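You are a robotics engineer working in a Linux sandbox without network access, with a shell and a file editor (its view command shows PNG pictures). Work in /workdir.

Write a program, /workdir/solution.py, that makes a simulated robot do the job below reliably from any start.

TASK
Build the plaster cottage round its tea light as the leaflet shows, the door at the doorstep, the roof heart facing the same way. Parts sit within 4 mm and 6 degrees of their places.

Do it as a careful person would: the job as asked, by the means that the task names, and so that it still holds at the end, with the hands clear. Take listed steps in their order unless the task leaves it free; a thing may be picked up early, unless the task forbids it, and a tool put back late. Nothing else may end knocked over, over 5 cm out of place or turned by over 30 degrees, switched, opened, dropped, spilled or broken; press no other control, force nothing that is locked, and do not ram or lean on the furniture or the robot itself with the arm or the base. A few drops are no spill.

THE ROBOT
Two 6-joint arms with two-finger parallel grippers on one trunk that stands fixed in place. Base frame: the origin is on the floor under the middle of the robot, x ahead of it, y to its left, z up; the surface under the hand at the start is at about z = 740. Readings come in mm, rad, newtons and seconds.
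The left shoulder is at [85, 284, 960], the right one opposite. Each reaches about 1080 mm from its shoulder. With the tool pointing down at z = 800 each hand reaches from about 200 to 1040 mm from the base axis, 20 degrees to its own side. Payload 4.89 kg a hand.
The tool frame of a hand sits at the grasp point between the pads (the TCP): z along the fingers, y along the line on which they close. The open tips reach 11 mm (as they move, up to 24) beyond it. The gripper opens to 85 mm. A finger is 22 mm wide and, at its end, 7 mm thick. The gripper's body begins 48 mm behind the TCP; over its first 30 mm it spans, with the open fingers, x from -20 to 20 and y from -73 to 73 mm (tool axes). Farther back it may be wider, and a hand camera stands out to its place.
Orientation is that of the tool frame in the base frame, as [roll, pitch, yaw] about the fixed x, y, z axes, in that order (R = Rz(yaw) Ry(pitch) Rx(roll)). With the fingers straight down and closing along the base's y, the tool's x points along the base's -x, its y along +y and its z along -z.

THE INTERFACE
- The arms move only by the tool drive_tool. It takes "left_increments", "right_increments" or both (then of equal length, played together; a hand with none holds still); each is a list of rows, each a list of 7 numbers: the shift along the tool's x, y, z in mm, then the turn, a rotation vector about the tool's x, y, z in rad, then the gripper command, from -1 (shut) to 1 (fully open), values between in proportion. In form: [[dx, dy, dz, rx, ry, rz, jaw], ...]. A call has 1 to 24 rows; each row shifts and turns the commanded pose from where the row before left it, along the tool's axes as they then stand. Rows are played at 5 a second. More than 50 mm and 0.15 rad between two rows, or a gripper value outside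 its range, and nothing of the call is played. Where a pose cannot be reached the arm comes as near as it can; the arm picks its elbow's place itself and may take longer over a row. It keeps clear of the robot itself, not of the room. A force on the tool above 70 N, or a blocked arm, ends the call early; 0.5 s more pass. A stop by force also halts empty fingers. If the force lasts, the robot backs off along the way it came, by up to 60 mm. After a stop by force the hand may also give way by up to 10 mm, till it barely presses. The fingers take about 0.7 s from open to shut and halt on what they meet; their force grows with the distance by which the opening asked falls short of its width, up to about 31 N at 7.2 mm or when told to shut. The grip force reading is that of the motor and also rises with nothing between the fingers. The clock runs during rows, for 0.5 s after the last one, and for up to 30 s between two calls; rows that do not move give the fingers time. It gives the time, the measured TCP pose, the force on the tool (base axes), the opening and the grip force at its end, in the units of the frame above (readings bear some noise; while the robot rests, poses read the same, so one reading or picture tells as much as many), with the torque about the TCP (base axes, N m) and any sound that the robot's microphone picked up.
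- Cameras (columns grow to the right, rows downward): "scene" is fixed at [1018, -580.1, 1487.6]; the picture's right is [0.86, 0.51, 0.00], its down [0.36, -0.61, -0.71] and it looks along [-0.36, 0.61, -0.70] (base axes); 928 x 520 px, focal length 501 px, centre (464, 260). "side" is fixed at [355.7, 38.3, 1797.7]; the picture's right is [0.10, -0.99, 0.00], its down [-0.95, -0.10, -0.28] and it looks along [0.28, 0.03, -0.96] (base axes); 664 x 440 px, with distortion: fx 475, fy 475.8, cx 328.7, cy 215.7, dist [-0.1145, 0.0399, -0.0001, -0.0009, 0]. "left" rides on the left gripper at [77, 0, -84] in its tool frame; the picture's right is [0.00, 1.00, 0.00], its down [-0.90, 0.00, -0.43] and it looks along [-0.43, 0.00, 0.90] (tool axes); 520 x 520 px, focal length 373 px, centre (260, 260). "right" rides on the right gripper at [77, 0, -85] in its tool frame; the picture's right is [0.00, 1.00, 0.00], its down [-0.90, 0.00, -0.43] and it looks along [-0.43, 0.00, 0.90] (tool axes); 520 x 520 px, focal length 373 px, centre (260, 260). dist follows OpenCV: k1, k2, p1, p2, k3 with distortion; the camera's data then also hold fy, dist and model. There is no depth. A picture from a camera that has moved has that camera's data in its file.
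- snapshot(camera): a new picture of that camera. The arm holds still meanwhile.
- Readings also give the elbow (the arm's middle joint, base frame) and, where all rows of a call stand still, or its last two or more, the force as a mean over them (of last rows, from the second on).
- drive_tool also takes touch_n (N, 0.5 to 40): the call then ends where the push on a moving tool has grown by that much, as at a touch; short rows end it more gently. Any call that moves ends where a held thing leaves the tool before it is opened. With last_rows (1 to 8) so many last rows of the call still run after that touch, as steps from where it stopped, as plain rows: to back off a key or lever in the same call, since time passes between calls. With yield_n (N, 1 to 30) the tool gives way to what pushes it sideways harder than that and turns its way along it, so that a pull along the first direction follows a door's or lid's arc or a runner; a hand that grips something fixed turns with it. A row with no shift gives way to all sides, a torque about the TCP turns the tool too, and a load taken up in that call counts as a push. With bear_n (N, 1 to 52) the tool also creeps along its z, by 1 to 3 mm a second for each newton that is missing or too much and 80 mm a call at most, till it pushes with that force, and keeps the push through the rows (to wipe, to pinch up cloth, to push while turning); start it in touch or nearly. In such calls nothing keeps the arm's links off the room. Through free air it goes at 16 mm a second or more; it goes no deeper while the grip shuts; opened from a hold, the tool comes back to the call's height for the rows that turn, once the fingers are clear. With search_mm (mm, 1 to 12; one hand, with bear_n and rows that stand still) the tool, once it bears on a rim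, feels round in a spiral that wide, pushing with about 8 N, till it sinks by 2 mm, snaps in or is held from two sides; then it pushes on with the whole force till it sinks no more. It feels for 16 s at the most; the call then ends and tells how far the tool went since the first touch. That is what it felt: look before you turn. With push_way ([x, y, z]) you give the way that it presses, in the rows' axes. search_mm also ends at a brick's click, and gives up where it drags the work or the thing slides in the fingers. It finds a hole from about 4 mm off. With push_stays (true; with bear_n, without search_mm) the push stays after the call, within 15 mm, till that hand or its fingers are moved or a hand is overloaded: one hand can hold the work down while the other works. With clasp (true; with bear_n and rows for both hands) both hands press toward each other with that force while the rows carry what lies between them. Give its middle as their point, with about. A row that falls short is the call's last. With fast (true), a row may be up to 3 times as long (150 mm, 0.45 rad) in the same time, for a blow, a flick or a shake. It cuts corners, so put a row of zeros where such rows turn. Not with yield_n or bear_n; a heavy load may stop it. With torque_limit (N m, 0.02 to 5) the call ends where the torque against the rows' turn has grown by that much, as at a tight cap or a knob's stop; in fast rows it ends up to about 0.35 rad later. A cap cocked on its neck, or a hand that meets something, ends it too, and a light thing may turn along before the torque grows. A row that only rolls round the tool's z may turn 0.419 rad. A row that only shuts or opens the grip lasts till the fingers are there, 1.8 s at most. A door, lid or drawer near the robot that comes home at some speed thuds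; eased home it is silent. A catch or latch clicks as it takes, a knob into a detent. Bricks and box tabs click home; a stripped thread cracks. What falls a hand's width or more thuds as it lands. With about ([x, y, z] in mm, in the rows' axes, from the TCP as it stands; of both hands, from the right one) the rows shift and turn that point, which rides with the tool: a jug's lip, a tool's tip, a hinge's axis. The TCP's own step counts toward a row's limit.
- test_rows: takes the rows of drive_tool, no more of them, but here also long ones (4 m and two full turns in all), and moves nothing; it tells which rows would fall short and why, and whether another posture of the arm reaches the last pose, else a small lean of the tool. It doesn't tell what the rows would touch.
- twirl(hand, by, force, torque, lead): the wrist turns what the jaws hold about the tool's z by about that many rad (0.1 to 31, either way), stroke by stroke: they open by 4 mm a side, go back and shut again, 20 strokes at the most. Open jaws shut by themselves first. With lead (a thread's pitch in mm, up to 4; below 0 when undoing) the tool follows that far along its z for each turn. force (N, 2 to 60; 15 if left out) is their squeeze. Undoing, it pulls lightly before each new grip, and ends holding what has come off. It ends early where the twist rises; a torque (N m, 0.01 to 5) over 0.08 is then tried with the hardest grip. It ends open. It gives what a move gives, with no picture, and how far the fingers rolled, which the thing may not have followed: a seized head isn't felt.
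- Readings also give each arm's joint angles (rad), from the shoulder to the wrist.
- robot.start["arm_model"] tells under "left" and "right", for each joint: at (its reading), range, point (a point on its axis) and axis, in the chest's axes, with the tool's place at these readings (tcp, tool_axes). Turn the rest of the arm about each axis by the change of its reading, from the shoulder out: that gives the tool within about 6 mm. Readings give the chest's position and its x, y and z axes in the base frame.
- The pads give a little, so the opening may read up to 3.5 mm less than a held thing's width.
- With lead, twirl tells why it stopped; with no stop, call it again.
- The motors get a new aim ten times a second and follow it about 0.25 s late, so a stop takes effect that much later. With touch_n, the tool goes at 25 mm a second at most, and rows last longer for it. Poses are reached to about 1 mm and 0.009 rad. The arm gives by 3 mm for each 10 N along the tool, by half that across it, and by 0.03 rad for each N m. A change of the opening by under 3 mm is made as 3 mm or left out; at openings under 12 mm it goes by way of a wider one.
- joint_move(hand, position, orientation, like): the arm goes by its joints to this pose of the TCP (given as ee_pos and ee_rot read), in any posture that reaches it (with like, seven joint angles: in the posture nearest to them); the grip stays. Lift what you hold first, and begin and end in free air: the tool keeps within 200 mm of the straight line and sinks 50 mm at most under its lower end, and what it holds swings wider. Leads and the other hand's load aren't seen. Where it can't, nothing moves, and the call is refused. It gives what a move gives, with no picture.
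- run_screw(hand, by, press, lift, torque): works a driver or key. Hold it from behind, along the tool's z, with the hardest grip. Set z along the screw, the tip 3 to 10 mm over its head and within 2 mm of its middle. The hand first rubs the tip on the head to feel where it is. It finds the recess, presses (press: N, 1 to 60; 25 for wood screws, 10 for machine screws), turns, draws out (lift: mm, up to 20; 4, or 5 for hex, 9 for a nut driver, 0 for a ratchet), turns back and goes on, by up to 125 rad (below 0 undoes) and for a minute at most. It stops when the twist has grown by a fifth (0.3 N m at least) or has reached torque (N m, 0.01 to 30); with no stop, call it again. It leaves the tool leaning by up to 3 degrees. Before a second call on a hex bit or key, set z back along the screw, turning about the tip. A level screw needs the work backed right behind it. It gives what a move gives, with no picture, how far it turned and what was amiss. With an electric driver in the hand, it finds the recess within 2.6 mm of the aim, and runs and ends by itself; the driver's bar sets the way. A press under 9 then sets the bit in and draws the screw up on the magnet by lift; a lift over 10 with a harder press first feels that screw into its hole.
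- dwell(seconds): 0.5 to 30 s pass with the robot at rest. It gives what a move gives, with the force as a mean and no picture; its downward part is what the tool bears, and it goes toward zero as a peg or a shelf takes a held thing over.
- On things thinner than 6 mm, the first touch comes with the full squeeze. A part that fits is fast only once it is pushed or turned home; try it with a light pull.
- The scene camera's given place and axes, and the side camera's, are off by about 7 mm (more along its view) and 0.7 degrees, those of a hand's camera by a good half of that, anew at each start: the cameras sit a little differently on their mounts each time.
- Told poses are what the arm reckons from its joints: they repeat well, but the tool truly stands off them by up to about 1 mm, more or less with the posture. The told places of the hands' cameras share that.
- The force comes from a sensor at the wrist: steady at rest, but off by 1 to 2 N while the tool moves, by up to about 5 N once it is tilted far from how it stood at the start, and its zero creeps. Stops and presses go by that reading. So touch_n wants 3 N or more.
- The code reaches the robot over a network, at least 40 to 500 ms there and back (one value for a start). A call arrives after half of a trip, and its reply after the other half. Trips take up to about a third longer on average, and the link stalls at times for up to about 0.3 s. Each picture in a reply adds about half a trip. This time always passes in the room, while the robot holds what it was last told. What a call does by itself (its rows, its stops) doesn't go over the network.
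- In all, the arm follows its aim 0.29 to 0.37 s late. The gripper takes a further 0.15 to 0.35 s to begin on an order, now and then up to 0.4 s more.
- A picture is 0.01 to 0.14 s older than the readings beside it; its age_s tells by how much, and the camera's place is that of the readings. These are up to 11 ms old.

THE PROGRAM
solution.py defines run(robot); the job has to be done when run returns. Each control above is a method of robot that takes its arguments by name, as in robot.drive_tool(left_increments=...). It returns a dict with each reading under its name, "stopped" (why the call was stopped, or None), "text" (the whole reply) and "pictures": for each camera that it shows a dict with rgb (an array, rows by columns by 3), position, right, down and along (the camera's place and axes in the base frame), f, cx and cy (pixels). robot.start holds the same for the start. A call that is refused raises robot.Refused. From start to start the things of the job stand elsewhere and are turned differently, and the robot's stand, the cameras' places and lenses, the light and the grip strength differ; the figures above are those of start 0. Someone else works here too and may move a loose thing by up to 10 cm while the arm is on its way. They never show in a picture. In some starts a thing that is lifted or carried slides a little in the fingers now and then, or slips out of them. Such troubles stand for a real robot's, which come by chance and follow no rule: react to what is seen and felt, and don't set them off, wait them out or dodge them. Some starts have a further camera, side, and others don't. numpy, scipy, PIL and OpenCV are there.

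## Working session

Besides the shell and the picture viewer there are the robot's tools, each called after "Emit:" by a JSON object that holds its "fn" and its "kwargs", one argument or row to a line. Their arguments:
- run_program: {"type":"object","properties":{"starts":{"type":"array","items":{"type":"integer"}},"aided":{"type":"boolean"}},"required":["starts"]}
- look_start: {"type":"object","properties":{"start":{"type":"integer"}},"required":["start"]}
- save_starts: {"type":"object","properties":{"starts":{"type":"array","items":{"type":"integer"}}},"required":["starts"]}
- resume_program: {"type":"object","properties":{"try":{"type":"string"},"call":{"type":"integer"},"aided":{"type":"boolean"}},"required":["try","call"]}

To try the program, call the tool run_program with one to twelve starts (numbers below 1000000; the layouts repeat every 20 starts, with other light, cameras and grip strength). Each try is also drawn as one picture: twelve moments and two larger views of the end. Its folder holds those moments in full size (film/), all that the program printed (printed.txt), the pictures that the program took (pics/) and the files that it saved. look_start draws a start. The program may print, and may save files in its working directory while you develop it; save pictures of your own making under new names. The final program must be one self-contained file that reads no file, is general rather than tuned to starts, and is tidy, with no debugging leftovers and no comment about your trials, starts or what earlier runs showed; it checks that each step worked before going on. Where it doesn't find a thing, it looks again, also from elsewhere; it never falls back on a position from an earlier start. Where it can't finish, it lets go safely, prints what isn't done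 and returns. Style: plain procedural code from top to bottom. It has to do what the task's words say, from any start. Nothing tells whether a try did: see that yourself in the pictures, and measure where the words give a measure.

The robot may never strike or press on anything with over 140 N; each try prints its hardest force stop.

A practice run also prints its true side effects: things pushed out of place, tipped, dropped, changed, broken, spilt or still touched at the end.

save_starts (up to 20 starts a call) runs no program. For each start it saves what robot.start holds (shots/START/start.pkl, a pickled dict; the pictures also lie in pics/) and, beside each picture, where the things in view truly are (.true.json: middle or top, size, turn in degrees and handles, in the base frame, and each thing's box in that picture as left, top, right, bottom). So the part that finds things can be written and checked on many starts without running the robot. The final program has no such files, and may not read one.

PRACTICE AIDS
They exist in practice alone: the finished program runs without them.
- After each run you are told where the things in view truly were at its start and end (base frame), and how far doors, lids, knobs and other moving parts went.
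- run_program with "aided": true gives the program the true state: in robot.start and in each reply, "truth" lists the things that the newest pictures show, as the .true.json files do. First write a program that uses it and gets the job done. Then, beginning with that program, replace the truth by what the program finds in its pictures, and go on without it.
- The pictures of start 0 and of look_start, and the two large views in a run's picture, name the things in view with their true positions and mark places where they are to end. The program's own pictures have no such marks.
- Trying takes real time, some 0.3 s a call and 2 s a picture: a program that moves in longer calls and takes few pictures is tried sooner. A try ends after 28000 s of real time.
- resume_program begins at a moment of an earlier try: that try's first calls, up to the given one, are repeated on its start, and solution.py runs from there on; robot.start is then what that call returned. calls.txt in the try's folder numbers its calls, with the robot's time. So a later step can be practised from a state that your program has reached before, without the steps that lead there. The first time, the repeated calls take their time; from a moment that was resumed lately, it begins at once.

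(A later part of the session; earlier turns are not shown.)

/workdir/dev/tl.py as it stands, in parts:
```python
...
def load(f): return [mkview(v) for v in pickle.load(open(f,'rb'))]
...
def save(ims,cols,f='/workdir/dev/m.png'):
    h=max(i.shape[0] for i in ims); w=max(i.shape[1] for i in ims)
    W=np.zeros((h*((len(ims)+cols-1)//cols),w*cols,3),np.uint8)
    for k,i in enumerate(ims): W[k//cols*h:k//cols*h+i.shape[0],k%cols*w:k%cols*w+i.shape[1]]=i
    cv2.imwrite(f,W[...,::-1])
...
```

Emit:
{"fn": "run_program", "kwargs": {
  "starts": [10,11,12,13,14,15,16,17,18,19],
  "aided": true
}}

```text
start 10: the program ran to its end; ended at 69 s after 28 calls; force stops 0; side effects: none; picture: runs/007_start10/film.png
truly, at the start (base frame, mm): cottage base middle [432.0, 34.0, 752.0], turned -141.0 degrees; battery tea light middle [728.0, -298.0, 759.0], turned -57.0 degrees; cottage heart wall middle [585.0, 408.0, 810.0], turned -81.0 degrees; cottage door wall middle [605.0, 278.0, 810.0], turned -81.0 degrees; cottage side wall middle [516.0, 398.0, 780.0], turned -81.0 degrees; cottage side wall middle [536.0, 267.0, 780.0], turned -81.0 degrees; cottage roof slab middle [666.0, -146.0, 754.0], turned -171.0 degrees; cottage roof slab middle [500.0, -131.0, 754.0], turned 97.0 degrees; cottage ridge beam middle [432.0, -220.0, 746.0], turned -106.0 degrees; cottage chimney middle [581.0, 84.0, 756.0], turned 34.0 degrees; cottage roof heart middle [628.0, -273.0, 764.0], turned -100.0 degrees; wall rack middle [560.0, 338.0, 749.0], turned -81.0 degrees; pink mould half middle [519.0, -417.0, 750.0], turned -87.0 degrees; cottage leaflet middle [863.0, 71.0, 873.0], turned -86.0 degrees; blue mould half middle [619.0, -417.0, 749.0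], turned -87.0 degrees
truly, at the end (base frame, mm): cottage base middle [432.0, 34.0, 752.0], turned -141.0 degrees; battery tea light middle [728.0, -298.0, 759.0], turned -57.0 degrees; cottage heart wall middle [585.0, 408.0, 810.0], turned -81.0 degrees; cottage door wall middle [605.0, 278.0, 810.0], turned -81.0 degrees; cottage side wall middle [516.0, 398.0, 780.0], turned -81.0 degrees; cottage side wall middle [536.0, 267.0, 780.0], turned -81.0 degrees; cottage roof slab middle [666.0, -146.0, 754.0], turned -171.0 degrees; cottage roof slab middle [500.0, -131.0, 754.0], turned 97.0 degrees; cottage ridge beam middle [432.0, -220.0, 746.0], turned -106.0 degrees; cottage chimney middle [581.0, 84.0, 756.0], turned 34.0 degrees; cottage roof heart middle [628.0, -273.0, 764.0], turned -100.0 degrees; wall rack middle [560.0, 338.0, 749.0], turned -81.0 degrees; pink mould half middle [519.0, -417.0, 750.0], turned -87.0 degrees; blue mould half middle [619.0, -417.0, 749.0], turned -87.0 degrees
right (470, -300, 20, 0) True (np.float64(0.3741657386773577), np.float64(0.14895748375040338)) 10.1 None
right (620, -250, 140, 0) True (np.float64(0.43588989435402303), np.float64(0.3983959808205139)) 15.2 None
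right (760, -320, 0, 10) True (np.float64(0.14142135623726126), np.float64(0.23402039284138756)) 21.0 None
right (760, -60, 0, 10) True (np.float64(0.616441400296911), np.float64(0.29191611120931044)) 25.1 None
right (740, -40, -100, 0) True (np.float64(0.31622776601680197), np.float64(0.28942338527640116)) 29.6 None
right (500, -40, -70, 0) True (np.float64(0.20000000000004547), np.float64(0.20161663788865836)) 33.6 None
left (470, 120, 30, 0) True (np.float64(0.7348469228349542), np.float64(0.29171549797811874)) 43.3 None
left (740, 120, -30, 10) True (np.float64(0.8062257748298126), np.float64(0.03547067906169499)) 47.6 None
left (700, 180, 100, 0) True (np.float64(0.943398113205664), np.float64(0.12046165227566727)) 53.0 None
left (760, 360, -10, 10) True (np.float64(1.315294643796639), np.float64(0.17688701035718138)) 57.9 None
left (640, 300, -140, 0) True (np.float64(1.0630145812735248), np.float64(0.2588546771284018)) 63.2 None
left (450, 330, -10, 0) True (np.float64(1.232882800593799), np.float64(0.4761546099287633)) 68.6 None

start 11: the program ran to its end; ended at 66 s after 28 calls; force stops 0; side effects: none; picture: runs/007_start11/film.png
truly, at the start (base frame, mm): cottage base middle [758.0, 150.0, 752.0], turned 172.0 degrees; battery tea light middle [798.0, -7.0, 759.0], turned 173.0 degrees; cottage heart wall middle [757.0, 472.0, 810.0], turned -109.0 degrees; cottage door wall middle [715.0, 347.0, 810.0], turned -109.0 degrees; cottage side wall middle [690.0, 495.0, 780.0], turned -109.0 degrees; cottage side wall middle [648.0, 370.0, 780.0], turned -109.0 degrees; cottage roof slab middle [641.0, 19.0, 754.0], turned -90.0 degrees; cottage roof slab middle [677.0, -62.0, 754.0], turned 96.0 degrees; cottage ridge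 beam middle [516.0, -198.0, 746.0], turned 83.0 degrees; cottage chimney middle [792.0, -64.0, 756.0], turned 43.0 degrees; cottage roof heart middle [819.0, -181.0, 764.0], turned 5.0 degrees; pink mould half middle [619.0, -317.0, 750.0], turned -87.0 degrees; wall rack middle [703.0, 421.0, 749.0], turned -109.0 degrees; blue mould half middle [719.0, -317.0, 749.0], turned -87.0 degrees; cottage leaflet middle [965.0, 181.0, 873.0], turned -93.0 degrees
truly, at the end (base frame, mm): cottage base middle [758.0, 150.0, 752.0], turned 172.0 degrees; battery tea light middle [798.0, -7.0, 759.0], turned 173.0 degrees; cottage heart wall middle [757.0, 472.0, 810.0], turned -109.0 degrees; cottage door wall middle [715.0, 347.0, 810.0], turned -109.0 degrees; cottage side wall middle [690.0, 495.0, 780.0], turned -109.0 degrees; cottage side wall middle [648.0, 370.0, 780.0], turned -109.0 degrees; cottage roof slab middle [641.0, 19.0, 754.0], turned -90.0 degrees; cottage roof slab middle [677.0, -62.0, 754.0], turned 96.0 degrees; cottage ridge beam middle [516.0, -198.0, 746.0], turned 83.0 degrees; cottage chimney middle [792.0, -64.0, 756.0], turned 43.0 degrees; cottage roof heart middle [819.0, -181.0, 764.0], turned 5.0 degrees; pink mould half middle [619.0, -317.0, 750.0], turned -87.0 degrees; wall rack middle [703.0, 421.0, 749.0], turned -109.0 degrees
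right (470, -300, 20, 0) True (np.float64(0.538516480713404), np.float64(0.12430482558351322)) 9.2 None
right (620, -250, 140, 0) True (np.float64(0.6164414002968903), np.float64(0.034784879621561814)) 14.2 None
right (760, -320, 0, 10) True (np.float64(0.9999999999999091), np.float64(0.2197876120581916)) 19.7 None
right (760, -60, 0, 10) True (np.float64(0.9000000000000404), np.float64(0.10267713525063983)) 23.6 None
right (740, -40, -100, 0) True (np.float64(0.640312423743284), np.float64(0.1771343163677981)) 28.0 None
right (500, -40, -70, 0) True (np.float64(0.09999999999990905), np.float64(0.26883936739813724)) 31.7 None
left (470, 120, 30, 0) True (np.float64(0.5099019513592717), np.float64(0.03395836103543169)) 41.1 None
left (740, 120, -30, 10) True (np.float64(0.5385164807135333), np.float64(0.12992770946746815)) 45.3 None
left (700, 180, 100, 0) True (np.float64(0.5477225575051868), np.float64(0.19916065442371284)) 50.4 None
left (760, 360, -10, 10) True (np.float64(0.5477225575051453), np.float64(0.16200176482088213)) 55.1 None
left (640, 300, -140, 0) True (np.float64(0.9110433579144063), np.float64(0.26828815089389363)) 60.3 None
left (450, 330, -10, 0) True (np.float64(0.519615242270672), np.float64(0.0913164764980656)) 65.4 None

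start 12: the program ran to its end; ended at 67 s after 28 calls; force stops 0; side effects: none; picture: runs/007_start12/film.png
truly, at the start (base frame, mm): cottage base middle [697.0, 71.0, 752.0], turned -90.0 degrees; battery tea light middle [852.0, 99.0, 759.0], turned 79.0 degrees; cottage heart wall middle [798.0, 385.0, 810.0], turned -78.0 degrees; cottage door wall middle [826.0, 256.0, 810.0], turned -78.0 degrees; cottage side wall middle [730.0, 370.0, 780.0], turned -78.0 degrees; cottage side wall middle [757.0, 241.0, 780.0], turned -78.0 degrees; cottage roof slab middle [729.0, -67.0, 754.0], turned -104.0 degrees; cottage roof slab middle [779.0, -188.0, 754.0], turned -111.0 degrees; cottage ridge beam middle [554.0, -105.0, 746.0], turned 151.0 degrees; cottage chimney middle [879.0, -231.0, 756.0], turned -36.0 degrees; cottage roof heart middle [974.0, -239.0, 764.0], turned -52.0 degrees; wall rack middle [778.0, 313.0, 749.0], turned -78.0 degrees; pink mould half middle [669.0, -417.0, 750.0], turned -87.0 degrees; blue mould half middle [769.0, -417.0, 749.0], turned -87.0 degrees
truly, at the end (base frame, mm): cottage base middle [697.0, 71.0, 752.0], turned -90.0 degrees; battery tea light middle [852.0, 99.0, 759.0], turned 79.0 degrees; cottage heart wall middle [798.0, 385.0, 810.0], turned -78.0 degrees; cottage door wall middle [826.0, 256.0, 810.0], turned -78.0 degrees; cottage side wall middle [730.0, 370.0, 780.0], turned -78.0 degrees; cottage side wall middle [757.0, 241.0, 780.0], turned -78.0 degrees; cottage roof slab middle [729.0, -67.0, 754.0], turned -104.0 degrees; cottage roof slab middle [779.0, -188.0, 754.0], turned -111.0 degrees; cottage ridge beam middle [554.0, -105.0, 746.0], turned 151.0 degrees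; cottage chimney middle [879.0, -231.0, 756.0], turned -36.0 degrees; cottage roof heart middle [974.0, -239.0, 764.0], turned -52.0 degrees
right (470, -300, 20, 0) True (np.float64(0.640312423743324), np.float64(0.2120703372904166)) 9.2 None
right (620, -250, 140, 0) True (np.float64(0.6928203230275936), np.float64(0.21360780152814227)) 14.3 None
right (760, -320, 0, 10) True (np.float64(0.8544003745317145), np.float64(0.14659039261103732)) 19.9 None
right (760, -60, 0, 10) True (np.float64(0.9949874371065913), np.float64(0.053278493712455)) 24.0 None
right (740, -40, -100, 0) True (np.float64(1.09999999999998), np.float64(0.14725222622514805)) 28.4 None
right (500, -40, -70, 0) True (np.float64(0.41231056256179777), np.float64(0.3490529511405509)) 32.2 None
left (470, 120, 30, 0) True (np.float64(0.14142135623726126), np.float64(0.14648641294745007)) 41.8 None
left (740, 120, -30, 10) True (np.float64(0.22360679774994083), np.float64(0.22525991554785443)) 46.1 None
left (700, 180, 100, 0) True (np.float64(0.5744562646538741), np.float64(0.24652114069540196)) 51.5 None
left (760, 360, -10, 10) True (np.float64(0.2449489742782807), np.float64(0.09684697582660974)) 56.4 None
left (640, 300, -140, 0) True (np.float64(0.7141428428542882), np.float64(0.10393285108439602)) 61.6 None
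left (450, 330, -10, 0) True (np.float64(1.0770329614268923), np.float64(0.11956484097465402)) 66.9 None

start 13: the program ran to its end; ended at 73 s after 28 calls; force stops 0; side effects: none; picture: runs/007_start13/film.png
truly, at the start (base frame, mm): cottage base middle [657.0, 82.0, 752.0], turned -102.0 degrees; battery tea light middle [915.0, -29.0, 759.0], turned 53.0 degrees; cottage heart wall middle [751.0, 402.0, 810.0], turned -91.0 degrees; cottage door wall middle [750.0, 270.0, 810.0], turned -91.0 degrees; cottage side wall middle [681.0, 403.0, 780.0], turned -91.0 degrees; cottage side wall middle [680.0, 271.0, 780.0], turned -91.0 degrees; cottage roof slab middle [585.0, -109.0, 754.0], turned -15.0 degrees; cottage roof slab middle [827.0, 58.0, 754.0], turned -168.0 degrees; cottage ridge beam middle [687.0, -219.0, 746.0], turned -18.0 degrees; cottage chimney middle [751.0, -163.0, 756.0], turned -126.0 degrees; cottage roof heart middle [840.0, -201.0, 764.0], turned -11.0 degrees; wall rack middle [715.0, 336.0, 749.0], turned -91.0 degrees
truly, at the end (base frame, mm): cottage base middle [657.0, 82.0, 752.0], turned -102.0 degrees; battery tea light middle [915.0, -29.0, 759.0], turned 53.0 degrees; cottage heart wall middle [751.0, 402.0, 810.0], turned -91.0 degrees; cottage door wall middle [750.0, 270.0, 810.0], turned -91.0 degrees; cottage side wall middle [681.0, 403.0, 780.0], turned -91.0 degrees; cottage side wall middle [680.0, 271.0, 780.0], turned -91.0 degrees; cottage roof slab middle [585.0, -109.0, 754.0], turned -15.0 degrees; cottage roof slab middle [827.0, 58.0, 754.0], turned -168.0 degrees; cottage ridge beam middle [687.0, -219.0, 746.0], turned -18.0 degrees; cottage chimney middle [751.0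, -163.0, 756.0], turned -126.0 degrees; cottage roof heart middle [840.0, -201.0, 764.0], turned -11.0 degrees; wall rack middle [715.0, 336.0, 749.0], turned -91.0 degrees
right (470, -300, 20, 0) True (np.float64(0.5385164807134462), np.float64(0.21330945768526424)) 10.1 None
right (620, -250, 140, 0) True (np.float64(0.17320508075684507), np.float64(0.3007501064084024)) 15.6 None
right (760, -320, 0, 10) True (np.float64(0.3316624790354783), np.float64(0.053278493712455)) 21.7 None
right (760, -60, 0, 10) True (np.float64(1.0770329614269452), np.float64(0.10717692338557384)) 26.2 None
right (740, -40, -100, 0) True (np.float64(0.8366600265340756), np.float64(0.12431874418230925)) 31.1 None
right (500, -40, -70, 0) True (np.float64(0.41231056256185983), np.float64(0.14039510501799923)) 35.4 None
left (470, 120, 30, 0) True (np.float64(0.3741657386773501), np.float64(0.24257487801920055)) 45.7 None
left (740, 120, -30, 10) True (np.float64(0.7549834435271111), np.float64(0.26696107204556474)) 50.4 None
left (700, 180, 100, 0) True (np.float64(0.8544003745316946), np.float64(0.3599313425170361)) 56.1 None
left (760, 360, -10, 10) True (np.float64(1.0), np.float64(0.13369362765829393)) 61.4 None
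left (640, 300, -140, 0) True (np.float64(0.7615773105864371), np.float64(0.16911297925798216)) 67.1 None
left (450, 330, -10, 0) True (np.float64(1.1401754250992027), np.float64(0.27353642598193406)) 72.8 None

start 14: the program ran to its end; ended at 80 s after 28 calls; force stops 0; side effects: none; picture: runs/007_start14/film.png
truly, at the start (base frame, mm): cottage base middle [579.0, 60.0, 752.0], turned -102.0 degrees; battery tea light middle [721.0, 39.0, 759.0], turned -90.0 degrees; cottage heart wall middle [711.0, 403.0, 810.0], turned -94.0 degrees; cottage door wall middle [701.0, 271.0, 810.0], turned -94.0 degrees; cottage side wall middle [641.0, 408.0, 780.0], turned -94.0 degrees; cottage side wall middle [631.0, 276.0, 780.0], turned -94.0 degrees; cottage roof slab middle [408.0, 65.0, 754.0], turned -167.0 degrees; cottage roof slab middle [551.0, -100.0, 754.0], turned 53.0 degrees; cottage ridge beam middle [466.0, -243.0, 746.0], turned -80.0 degrees; cottage chimney middle [770.0, -103.0, 756.0], turned -3.0 degrees; cottage roof heart middle [655.0, -151.0, 764.0], turned 91.0 degrees; wall rack middle [671.0, 340.0, 749.0], turned -94.0 degrees; pink mould half middle [519.0, -367.0, 750.0], turned -87.0 degrees; blue mould half middle [619.0, -367.0, 749.0], turned -87.0 degrees; cottage leaflet middle [882.0, 142.0, 873.0], turned -90.0 degrees
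truly, at the end (base frame, mm): cottage base middle [579.0, 60.0, 752.0], turned -102.0 degrees; battery tea light middle [721.0, 39.0, 759.0], turned -90.0 degrees; cottage heart wall middle [711.0, 403.0, 810.0], turned -94.0 degrees; cottage door wall middle [701.0, 271.0, 810.0], turned -94.0 degrees; cottage side wall middle [641.0, 408.0, 780.0], turned -94.0 degrees; cottage side wall middle [631.0, 276.0, 780.0], turned -94.0 degrees; cottage roof slab middle [408.0, 65.0, 754.0], turned -167.0 degrees; cottage roof slab middle [551.0, -100.0, 754.0], turned 53.0 degrees; cottage ridge beam middle [466.0, -243.0, 746.0], turned -80.0 degrees; cottage chimney middle [770.0, -103.0, 756.0], turned -3.0 degrees; cottage roof heart middle [655.0, -151.0, 764.0], turned 91.0 degrees; pink mould half middle [519.0, -367.0, 750.0], turned -87.0 degrees; wall rack middle [671.0, 340.0, 749.0], turned -94.0 degrees; clamp base middle [544.0, -573.0, 774.0], turned -90.0 degrees; blue mould half middle [619.0, -367.0, 749.0], turned -87.0 degrees
right (470, -300, 20, 0) True (np.float64(0.574456264653795), np.float64(0.19646853664073674)) 11.0 None
right (620, -250, 140, 0) True (np.float64(0.4472135955000342), np.float64(0.16907926359989756)) 16.9 None
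right (760, -320, 0, 10) True (np.float64(0.43588989435402303), np.float64(0.12123843567980398)) 23.4 None
right (760, -60, 0, 10) True (np.float64(0.7071067811865335), np.float64(0.10267713525063983)) 28.4 None
right (740, -40, -100, 0) True (np.float64(0.4358898943540393), np.float64(0.3084779673120776)) 33.9 None
right (500, -40, -70, 0) True (np.float64(0.9643650760992908), np.float64(0.2948376410130056)) 38.6 None
left (470, 120, 30, 0) True (np.float64(0.7280109889281198), np.float64(0.26173808763429024)) 49.7 None
left (740, 120, -30, 10) True (np.float64(0.8124038404635394), np.float64(0.25398739465724685)) 54.9 None
left (700, 180, 100, 0) True (np.float64(0.4123105625618184), np.float64(0.17460715668089044)) 61.0 None
left (760, 360, -10, 10) True (np.float64(0.8774964387391396), np.float64(0.1236745876270293)) 66.8 None
left (640, 300, -140, 0) True (np.float64(0.6403124237433062), np.float64(0.23571797674746375)) 73.1 None
left (450, 330, -10, 0) True (np.float64(0.9219544457292209), np.float64(0.32045372052078785)) 79.3 None

start 15: the program ran to its end; ended at 68 s after 28 calls; force stops 0; side effects: none; picture: runs/007_start15/film.png
truly, at the start (base frame, mm): cottage base middle [670.0, 100.0, 752.0], turned 177.0 degrees; battery tea light middle [794.0, -151.0, 759.0], turned 109.0 degrees; cottage heart wall middle [600.0, 390.0, 810.0], turned -121.0 degrees; cottage door wall middle [532.0, 277.0, 810.0], turned -121.0 degrees; cottage side wall middle [540.0, 426.0, 780.0], turned -121.0 degrees; cottage side wall middle [472.0, 313.0, 780.0], turned -121.0 degrees; cottage roof slab middle [439.0, 26.0, 754.0], turned 60.0 degrees; cottage roof slab middle [473.0, 146.0, 754.0], turned 71.0 degrees; cottage ridge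 beam middle [629.0, -68.0, 746.0], turned -26.0 degrees; cottage chimney middle [739.0, -191.0, 756.0], turned -163.0 degrees; cottage roof heart middle [736.0, -270.0, 764.0], turned 127.0 degrees; wall rack middle [536.0, 352.0, 749.0], turned -121.0 degrees; pink mould half middle [519.0, -367.0, 750.0], turned -87.0 degrees; blue mould half middle [619.0, -367.0, 749.0], turned -87.0 degrees; cottage leaflet middle [878.0, 114.0, 873.0], turned -92.0 degrees
truly, at the end (base frame, mm): cottage base middle [670.0, 100.0, 752.0], turned 177.0 degrees; battery tea light middle [794.0, -151.0, 759.0], turned 109.0 degrees; cottage heart wall middle [600.0, 390.0, 810.0], turned -121.0 degrees; cottage door wall middle [532.0, 277.0, 810.0], turned -121.0 degrees; cottage side wall middle [540.0, 426.0, 780.0], turned -121.0 degrees; cottage side wall middle [472.0, 313.0, 780.0], turned -121.0 degrees; cottage roof slab middle [439.0, 26.0, 754.0], turned 60.0 degrees; cottage roof slab middle [473.0, 146.0, 754.0], turned 71.0 degrees; cottage ridge beam middle [629.0, -68.0, 746.0], turned -26.0 degrees; cottage chimney middle [739.0, -191.0, 756.0], turned -163.0 degrees; cottage roof heart middle [736.0, -270.0, 764.0], turned 127.0 degrees; wall rack middle [536.0, 352.0, 749.0], turned -121.0 degrees; pink mould half middle [519.0, -367.0, 750.0], turned -87.0 degrees; clamp base middle [544.0, -573.0, 774.0], turned -90.0 degrees; blue mould half middle [619.0, -367.0, 749.0], turned -87.0 degrees
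right (470, -300, 20, 0) True (np.float64(0.5099019513592495), np.float64(0.16901924466836177)) 10.2 None
right (620, -250, 140, 0) True (np.float64(0.37416573867740327), np.float64(0.09156379265493259)) 15.2 None
right (760, -320, 0, 10) True (np.float64(0.4690415759822799), np.float64(0.1061780127755923)) 20.9 None
right (760, -60, 0, 10) True (np.float64(0.670820393249956), np.float64(0.05850852260526853)) 24.9 None
right (740, -40, -100, 0) True (np.float64(0.5916079783099424), np.float64(0.30840215135550325)) 29.3 None
right (500, -40, -70, 0) True (np.float64(0.4898979485567064), np.float64(0.15941416293353877)) 33.1 None
left (470, 120, 30, 0) True (np.float64(0.41231056256174264), np.float64(0.15707059891982117)) 42.7 None
left (740, 120, -30, 10) True (np.float64(0.4123105625618529), np.float64(0.12411238272337154)) 47.0 None
left (700, 180, 100, 0) True (np.float64(0.8124038404635988), np.float64(0.23745581630737836)) 52.2 None
left (760, 360, -10, 10) True (np.float64(0.5744562646538544), np.float64(0.21293139892850874)) 57.0 None
left (640, 300, -140, 0) True (np.float64(0.7071067811866039), np.float64(0.18148419598464394)) 62.2 None
left (450, 330, -10, 0) True (np.float64(0.877496438739172), np.float64(0.1880529399345107)) 67.5 None

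start 16: the program ran to its end; ended at 73 s after 28 calls; force stops 0; side effects: none; picture: runs/007_start16/film.png
truly, at the start (base frame, mm): cottage base middle [588.0, 46.0, 752.0], turned 94.0 degrees; battery tea light middle [670.0, -141.0, 759.0], turned -27.0 degrees; cottage heart wall middle [724.0, 352.0, 810.0], turned -115.0 degrees; cottage door wall middle [668.0, 233.0, 810.0], turned -115.0 degrees; cottage side wall middle [661.0, 382.0, 780.0], turned -115.0 degrees; cottage side wall middle [605.0, 262.0, 780.0], turned -115.0 degrees; cottage roof slab middle [529.0, -80.0, 754.0], turned -95.0 degrees; cottage roof slab middle [441.0, -179.0, 754.0], turned 92.0 degrees; cottage ridge beam middle [577.0, -309.0, 746.0], turned -81.0 degrees; cottage chimney middle [839.0, -242.0, 756.0], turned 85.0 degrees; cottage roof heart middle [764.0, -176.0, 764.0], turned 7.0 degrees; wall rack middle [664.0, 307.0, 749.0], turned -115.0 degrees; blue mould half middle [619.0, -417.0, 749.0], turned -87.0 degrees; pink mould half middle [519.0, -417.0, 750.0], turned -87.0 degrees
truly, at the end (base frame, mm): cottage base middle [588.0, 46.0, 752.0], turned 94.0 degrees; battery tea light middle [670.0, -141.0, 759.0], turned -27.0 degrees; cottage heart wall middle [724.0, 352.0, 810.0], turned -115.0 degrees; cottage door wall middle [668.0, 233.0, 810.0], turned -115.0 degrees; cottage side wall middle [661.0, 382.0, 780.0], turned -115.0 degrees; cottage side wall middle [605.0, 262.0, 780.0], turned -115.0 degrees; cottage roof slab middle [529.0, -80.0, 754.0], turned -95.0 degrees; cottage roof slab middle [441.0, -179.0, 754.0], turned 92.0 degrees; cottage ridge beam middle [577.0, -309.0, 746.0], turned -81.0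 degrees; cottage chimney middle [839.0, -242.0, 756.0], turned 85.0 degrees; cottage roof heart middle [764.0, -176.0, 764.0], turned 7.0 degrees; pink mould half middle [519.0, -417.0, 750.0], turned -87.0 degrees; wall rack middle [664.0, 307.0, 749.0], turned -115.0 degrees; blue mould half middle [619.0, -417.0, 749.0], turned -87.0 degrees
right (470, -300, 20, 0) True (np.float64(0.5385164807134462), np.float64(0.20762171303110075)) 9.8 None
right (620, -250, 140, 0) True (np.float64(0.3316624790355297), np.float64(0.30641274780257094)) 15.3 None
right (760, -320, 0, 10) True (np.float64(0.3605551275464336), np.float64(0.10162931392101877)) 21.5 None
right (760, -60, 0, 10) True (np.float64(0.655743852430178), np.float64(0.10162931392101877)) 25.9 None
right (740, -40, -100, 0) True (np.float64(0.547722557505183), np.float64(0.09249189102766352)) 30.8 None
right (500, -40, -70, 0) True (np.float64(0.4898979485567064), np.float64(0.275337085346356)) 35.2 None
left (470, 120, 30, 0) True (np.float64(0.6164414002968926), np.float64(0.27394152868836236)) 45.3 None
left (740, 120, -30, 10) True (np.float64(0.6403124237432041), np.float64(0.31506897658596794)) 50.0 None
left (700, 180, 100, 0) True (np.float64(0.5916079783099376), np.float64(0.3166258207920181)) 55.7 None
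left (760, 360, -10, 10) True (np.float64(0.4123105625617495), np.float64(0.31313203760591607)) 60.9 None
left (640, 300, -140, 0) True (np.float64(0.5099019513592606), np.float64(0.2588546771284018)) 66.6 None
left (450, 330, -10, 0) True (np.float64(0.574456264653795), np.float64(0.22156247062398732)) 72.3 None

start 17: the program ran to its end; ended at 72 s after 28 calls; force stops 0; side effects: none; picture: runs/007_start17/film.png
truly, at the start (base frame, mm): cottage base middle [610.0, 45.0, 752.0], turned 16.0 degrees; battery tea light middle [873.0, -109.0, 759.0], turned 53.0 degrees; cottage heart wall middle [625.0, 390.0, 810.0], turned -80.0 degrees; cottage door wall middle [648.0, 260.0, 810.0], turned -80.0 degrees; cottage side wall middle [556.0, 377.0, 780.0], turned -80.0 degrees; cottage side wall middle [579.0, 247.0, 780.0], turned -80.0 degrees; cottage roof slab middle [513.0, -133.0, 754.0], turned -31.0 degrees; cottage roof slab middle [771.0, -21.0, 754.0], turned 179.0 degrees; cottage ridge beam middle [729.0, -133.0, 746.0], turned 84.0 degrees; cottage chimney middle [858.0, -291.0, 756.0], turned -178.0 degrees; cottage roof heart middle [719.0, -205.0, 764.0], turned 156.0 degrees; pink mould half middle [619.0, -367.0, 750.0], turned -87.0 degrees; blue mould half middle [719.0, -367.0, 749.0], turned -87.0 degrees; wall rack middle [602.0, 318.0, 749.0], turned -80.0 degrees
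truly, at the end (base frame, mm): cottage base middle [610.0, 45.0, 752.0], turned 16.0 degrees; battery tea light middle [873.0, -109.0, 759.0], turned 53.0 degrees; cottage heart wall middle [625.0, 390.0, 810.0], turned -80.0 degrees; cottage door wall middle [648.0, 260.0, 810.0], turned -80.0 degrees; cottage side wall middle [556.0, 377.0, 780.0], turned -80.0 degrees; cottage side wall middle [579.0, 247.0, 780.0], turned -80.0 degrees; cottage roof slab middle [513.0, -133.0, 754.0], turned -31.0 degrees; cottage roof slab middle [771.0, -21.0, 754.0], turned 179.0 degrees; cottage ridge beam middle [729.0, -133.0, 746.0], turned 84.0 degrees; cottage chimney middle [858.0, -291.0, 756.0], turned -178.0 degrees; cottage roof heart middle [719.0, -205.0, 764.0], turned 156.0 degrees; wall rack middle [602.0, 318.0, 749.0], turned -80.0 degrees; pink mould half middle [619.0, -367.0, 750.0], turned -87.0 degrees
right (470, -300, 20, 0) True (np.float64(0.4358898943540491), np.float64(0.16911036265999135)) 9.3 None
right (620, -250, 140, 0) True (np.float64(0.41231056256185983), np.float64(0.3792584854656737)) 14.8 None
right (760, -320, 0, 10) True (np.float64(0.2449489742782807), np.float64(0.09549159644381867)) 20.8 None
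right (760, -60, 0, 10) True (np.float64(0.5099019513592328), np.float64(0.09549159644381867)) 25.2 None
right (740, -40, -100, 0) True (np.float64(0.8306623862918646), np.float64(0.0371592473071377)) 30.0 None
right (500, -40, -70, 0) True (np.float64(0.5196152422706419), np.float64(0.36072767258328536)) 34.2 None
left (470, 120, 30, 0) True (np.float64(0.22360679774999168), np.float64(0.2571184488733353)) 44.2 None
left (740, 120, -30, 10) True (np.float64(0.616441400296881), np.float64(0.28954902578523234)) 48.9 None
left (700, 180, 100, 0) True (np.float64(0.3000000000000587), np.float64(0.23937724566711596)) 54.5 None
left (760, 360, -10, 10) True (np.float64(0.7810249675905883), np.float64(0.44670071312164006)) 59.7 None
left (640, 300, -140, 0) True (np.float64(0.728010988928108), np.float64(0.23935172659440979)) 65.6 None
left (450, 330, -10, 0) True (np.float64(0.8306623862917637), np.float64(0.2870945758505009)) 71.2 None

start 18: the program ran to its end; ended at 76 s after 28 calls; force stops 0; side effects: none; picture: runs/007_start18/film.png
truly, at the start (base frame, mm): cottage base middle [602.0, 51.0, 752.0], turned -89.0 degrees; battery tea light middle [727.0, -16.0, 759.0], turned -7.0 degrees; cottage heart wall middle [674.0, 362.0, 810.0], turned -74.0 degrees; cottage door wall middle [710.0, 235.0, 810.0], turned -74.0 degrees; cottage side wall middle [606.0, 343.0, 780.0], turned -74.0 degrees; cottage side wall middle [642.0, 216.0, 780.0], turned -74.0 degrees; cottage roof slab middle [599.0, -67.0, 754.0], turned 96.0 degrees; cottage roof slab middle [584.0, -192.0, 754.0], turned 94.0 degrees; cottage ridge beam middle [591.0, -281.0, 746.0], turned 70.0 degrees; cottage chimney middle [750.0, -79.0, 756.0], turned -153.0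 degrees; cottage roof heart middle [872.0, -115.0, 764.0], turned 71.0 degrees; wall rack middle [658.0, 289.0, 749.0], turned -74.0 degrees; pink mould half middle [569.0, -417.0, 750.0], turned -87.0 degrees; blue mould half middle [669.0, -417.0, 749.0], turned -87.0 degrees; cottage leaflet middle [900.0, 185.0, 873.0], turned -84.0 degrees
truly, at the end (base frame, mm): cottage base middle [602.0, 51.0, 752.0], turned -89.0 degrees; battery tea light middle [727.0, -16.0, 759.0], turned -7.0 degrees; cottage heart wall middle [674.0, 362.0, 810.0], turned -74.0 degrees; cottage door wall middle [710.0, 235.0, 810.0], turned -74.0 degrees; cottage side wall middle [606.0, 343.0, 780.0], turned -74.0 degrees; cottage side wall middle [642.0, 216.0, 780.0], turned -74.0 degrees; cottage roof slab middle [599.0, -67.0, 754.0], turned 96.0 degrees; cottage roof slab middle [584.0, -192.0, 754.0], turned 94.0 degrees; cottage ridge beam middle [591.0, -281.0, 746.0], turned 70.0 degrees; cottage chimney middle [750.0, -79.0, 756.0], turned -153.0 degrees; cottage roof heart middle [872.0, -115.0, 764.0], turned 71.0 degrees; pink mould half middle [569.0, -417.0, 750.0], turned -87.0 degrees; wall rack middle [658.0, 289.0, 749.0], turned -74.0 degrees
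right (470, -300, 20, 0) True (np.float64(0.7280109889281237), np.float64(0.2371219622856085)) 10.2 None
right (620, -250, 140, 0) True (np.float64(0.2449489742783155), np.float64(0.28863398919679284)) 16.0 None
right (760, -320, 0, 10) True (np.float64(0.5385164807134251), np.float64(0.09507766659485722)) 22.4 None
right (760, -60, 0, 10) True (np.float64(0.8062257748298461), np.float64(0.1061780127755923)) 27.1 None
right (740, -40, -100, 0) True (np.float64(0.4999999999999716), np.float64(0.3818567652968701)) 32.2 None
right (500, -40, -70, 0) True (np.float64(0.30000000000001137), np.float64(0.15828695764901138)) 36.8 None
left (470, 120, 30, 0) True (np.float64(1.1661903789690231), np.float64(0.2080712767955903)) 47.3 None
left (740, 120, -30, 10) True (np.float64(1.3747727084867276), np.float64(0.2821444458931947)) 52.2 None
left (700, 180, 100, 0) True (np.float64(0.9899494936611332), np.float64(0.2766860491601112)) 58.1 None
left (760, 360, -10, 10) True (np.float64(1.0198039027185213), np.float64(0.38806184879680844)) 63.6 None
left (640, 300, -140, 0) True (np.float64(0.6782329983125134), np.float64(0.19066586018716614)) 69.6 None
left (450, 330, -10, 0) True (np.float64(0.9643650760992554), np.float64(0.2885036115724627)) 75.5 None

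start 19: the program ran to its end; ended at 70 s after 28 calls; force stops 0; side effects: none; picture: runs/007_start19/film.png
truly, at the start (base frame, mm): cottage base middle [627.0, 23.0, 752.0], turned -3.0 degrees; battery tea light middle [845.0, -171.0, 759.0], turned -62.0 degrees; cottage heart wall middle [730.0, 371.0, 810.0], turned -97.0 degrees; cottage door wall middle [714.0, 240.0, 810.0], turned -97.0 degrees; cottage side wall middle [661.0, 379.0, 780.0], turned -97.0 degrees; cottage side wall middle [645.0, 248.0, 780.0], turned -97.0 degrees; cottage roof slab middle [711.0, -158.0, 754.0], turned 120.0 degrees; cottage roof slab middle [820.0, 164.0, 754.0], turned -162.0 degrees; cottage ridge beam middle [474.0, -135.0, 746.0], turned -112.0 degrees; cottage chimney middle [754.0, 8.0, 756.0], turned -110.0 degrees; cottage roof heart middle [711.0, -247.0, 764.0], turned -166.0 degrees; wall rack middle [688.0, 310.0, 749.0], turned -97.0 degrees; pink mould half middle [619.0, -417.0, 750.0], turned -87.0 degrees; blue mould half middle [719.0, -417.0, 749.0], turned -87.0 degrees
truly, at the end (base frame, mm): cottage base middle [627.0, 23.0, 752.0], turned -3.0 degrees; battery tea light middle [845.0, -171.0, 759.0], turned -62.0 degrees; cottage heart wall middle [730.0, 371.0, 810.0], turned -97.0 degrees; cottage door wall middle [714.0, 240.0, 810.0], turned -97.0 degrees; cottage side wall middle [661.0, 379.0, 780.0], turned -97.0 degrees; cottage side wall middle [645.0, 248.0, 780.0], turned -97.0 degrees; cottage roof slab middle [711.0, -158.0, 754.0], turned 120.0 degrees; cottage roof slab middle [820.0, 164.0, 754.0], turned -162.0 degrees; cottage ridge beam middle [474.0, -135.0, 746.0], turned -112.0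 degrees; cottage chimney middle [754.0, 8.0, 756.0], turned -110.0 degrees; cottage roof heart middle [711.0, -247.0, 764.0], turned -166.0 degrees; wall rack middle [688.0, 310.0, 749.0], turned -97.0 degrees; pink mould half middle [619.0, -417.0, 750.0], turned -87.0 degrees
right (470, -300, 20, 0) True (np.float64(0.8062257748298832), np.float64(0.19691374830175848)) 10.1 None
right (620, -250, 140, 0) True (np.float64(0.43588989435400344), np.float64(0.14668513180809586)) 15.3 None
right (760, -320, 0, 10) True (np.float64(0.14142135623734164), np.float64(0.2547704336912438)) 21.1 None
right (760, -60, 0, 10) True (np.float64(0.9539392014169324), np.float64(0.3272751995083004)) 25.4 None
right (740, -40, -100, 0) True (np.float64(0.40000000000009095), np.float64(0.21820096746123493)) 30.0 None
right (500, -40, -70, 0) True (np.float64(0.4123105625617426), np.float64(0.33126835802262944)) 34.0 None
left (470, 120, 30, 0) True (np.float64(0.6403124237432929), np.float64(0.03395836103543169)) 43.8 None
left (740, 120, -30, 10) True (np.float64(0.2449489742782923), np.float64(0.21925242780483037)) 48.2 None
left (700, 180, 100, 0) True (np.float64(0.5196152422706173), np.float64(0.326509960768846)) 53.6 None
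left (760, 360, -10, 10) True (np.float64(0.8246211251234439), np.float64(0.31577284246308945)) 58.6 None
left (640, 300, -140, 0) True (np.float64(0.781024967590712), np.float64(0.26827078157403506)) 64.0 None
left (450, 330, -10, 0) True (np.float64(1.4317821063276037), np.float64(0.45692725954808955)) 69.5 None
```

```bash
cd /workdir && cat >> dev/tl.py <<'EOF'
import glob,json
def survey(s):
    f=glob.glob(f'/workdir/runs/00[67]_start{s}/views.pkl')[0]
    vs=pickle.load(open(f,'rb'))
    for v in vs: v['image']=v['image'].astype(np.float32)
    return vs
def truth(s):
    out=[]
    for f in sorted(glob.glob(f'/workdir/shots/{s}/pics/*.true.json')):
        for t in json.load(open(f))['things']:
            if not any(np.allclose(t['centre'],o['centre']) for o in out): out.append(t)
    return out
EOF
ls shots shots/0 shots/0/pics; python3 - <<'EOF'
import sys; sys.path.insert(0,'/workdir/dev')
from tl import *
for t in truth(0): print(t)
save([v['image'].astype(np.uint8)[::,::] for v in survey(0)],4)
EOF
```

```text
shots:
0
1
10
11
12
13
14
15
16
17
18
19
2
3
4
5
6
7
8
9

shots/0:
pics
start.pkl

shots/0/pics:
000_left.json
000_left.png
000_left.true.json
000_right.json
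000_right.png
000_right.true.json
000_scene.json
000_scene.png
000_scene.true.json
000_side.json
000_side.png
000_side.true.json
{'name': 'cottage base', 'centre': [834.0, 24.0, 752.0], 'size': [144.0, 156.0, 25.0], 'yaw': 2.0, 'tilt': 0, 'foot_top_z': [740.0, 765.0], 'box': [0, 291, 52, 391]}
{'name': 'battery tea light', 'centre': [884.0, -121.0, 759.0], 'size': [38.0, 38.0, 38.0], 'yaw': -161.0, 'tilt': 0, 'foot_top_z': [740.0, 778.0]}
{'name': 'cottage heart wall', 'centre': [788.0, 371.0, 810.0], 'size': [118.0, 10.0, 125.0], 'yaw': -91.0, 'tilt': 0, 'foot_top_z': [748.0, 872.0], 'box': [196, 312, 303, 385]}
{'name': 'cottage door wall', 'centre': [787.0, 239.0, 810.0], 'size': [118.0, 10.0, 125.0], 'yaw': -91.0, 'tilt': 0, 'foot_top_z': [748.0, 872.0], 'box': [98, 312, 183, 369]}
{'name': 'cottage side wall', 'centre': [718.0, 372.0, 780.0], 'size': [78.0, 10.0, 64.0], 'yaw': -91.0, 'tilt': 0, 'foot_top_z': [748.0, 812.0], 'box': [211, 260, 287, 293]}
{'name': 'cottage side wall', 'centre': [717.0, 240.0, 780.0], 'size': [78.0, 10.0, 64.0], 'yaw': -91.0, 'tilt': 0, 'foot_top_z': [748.0, 812.0], 'box': [81, 260, 172, 292]}
{'name': 'cottage roof slab', 'centre': [576.0, 33.0, 754.0], 'size': [48.0, 124.0, 28.0], 'yaw': -171.0, 'tilt': 0, 'foot_top_z': [740.0, 768.0]}
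{'name': 'cottage roof slab', 'centre': [634.0, -122.0, 754.0], 'size': [48.0, 124.0, 28.0], 'yaw': 98.0, 'tilt': 0, 'foot_top_z': [740.0, 768.0]}
{'name': 'cottage ridge beam', 'centre': [707.0, -200.0, 746.0], 'size': [28.0, 124.0, 13.0], 'yaw': -104.0, 'tilt': 0, 'foot_top_z': [740.0, 753.0]}
{'name': 'cottage chimney', 'centre': [737.0, -273.0, 756.0], 'size': [23.0, 23.0, 32.0], 'yaw': -17.0, 'tilt': 0, 'foot_top_z': [740.0, 772.0]}
{'name': 'cottage roof heart', 'centre': [994.0, -234.0, 764.0], 'size': [36.0, 22.0, 48.0], 'yaw': 175.0, 'tilt': 0, 'foot_top_z': [740.0, 788.0]}
{'name': 'pink mould half', 'centre': [669.0, -417.0, 750.0], 'size': [118.0, 56.0, 20.0], 'yaw': -87.0, 'tilt': 0, 'foot_top_z': [740.0, 760.0]}
{'name': 'blue mould half', 'centre': [769.0, -417.0, 749.0], 'size': [118.0, 56.0, 18.0], 'yaw': -87.0, 'tilt': 0, 'foot_top_z': [740.0, 758.0]}
{'name': 'wall rack', 'centre': [752.0, 306.0, 749.0], 'size': [260.0, 110.0, 18.0], 'yaw': -91.0, 'tilt': 0, 'foot_top_z': [740.0, 758.0], 'box': [78, 243, 306, 325]}
```

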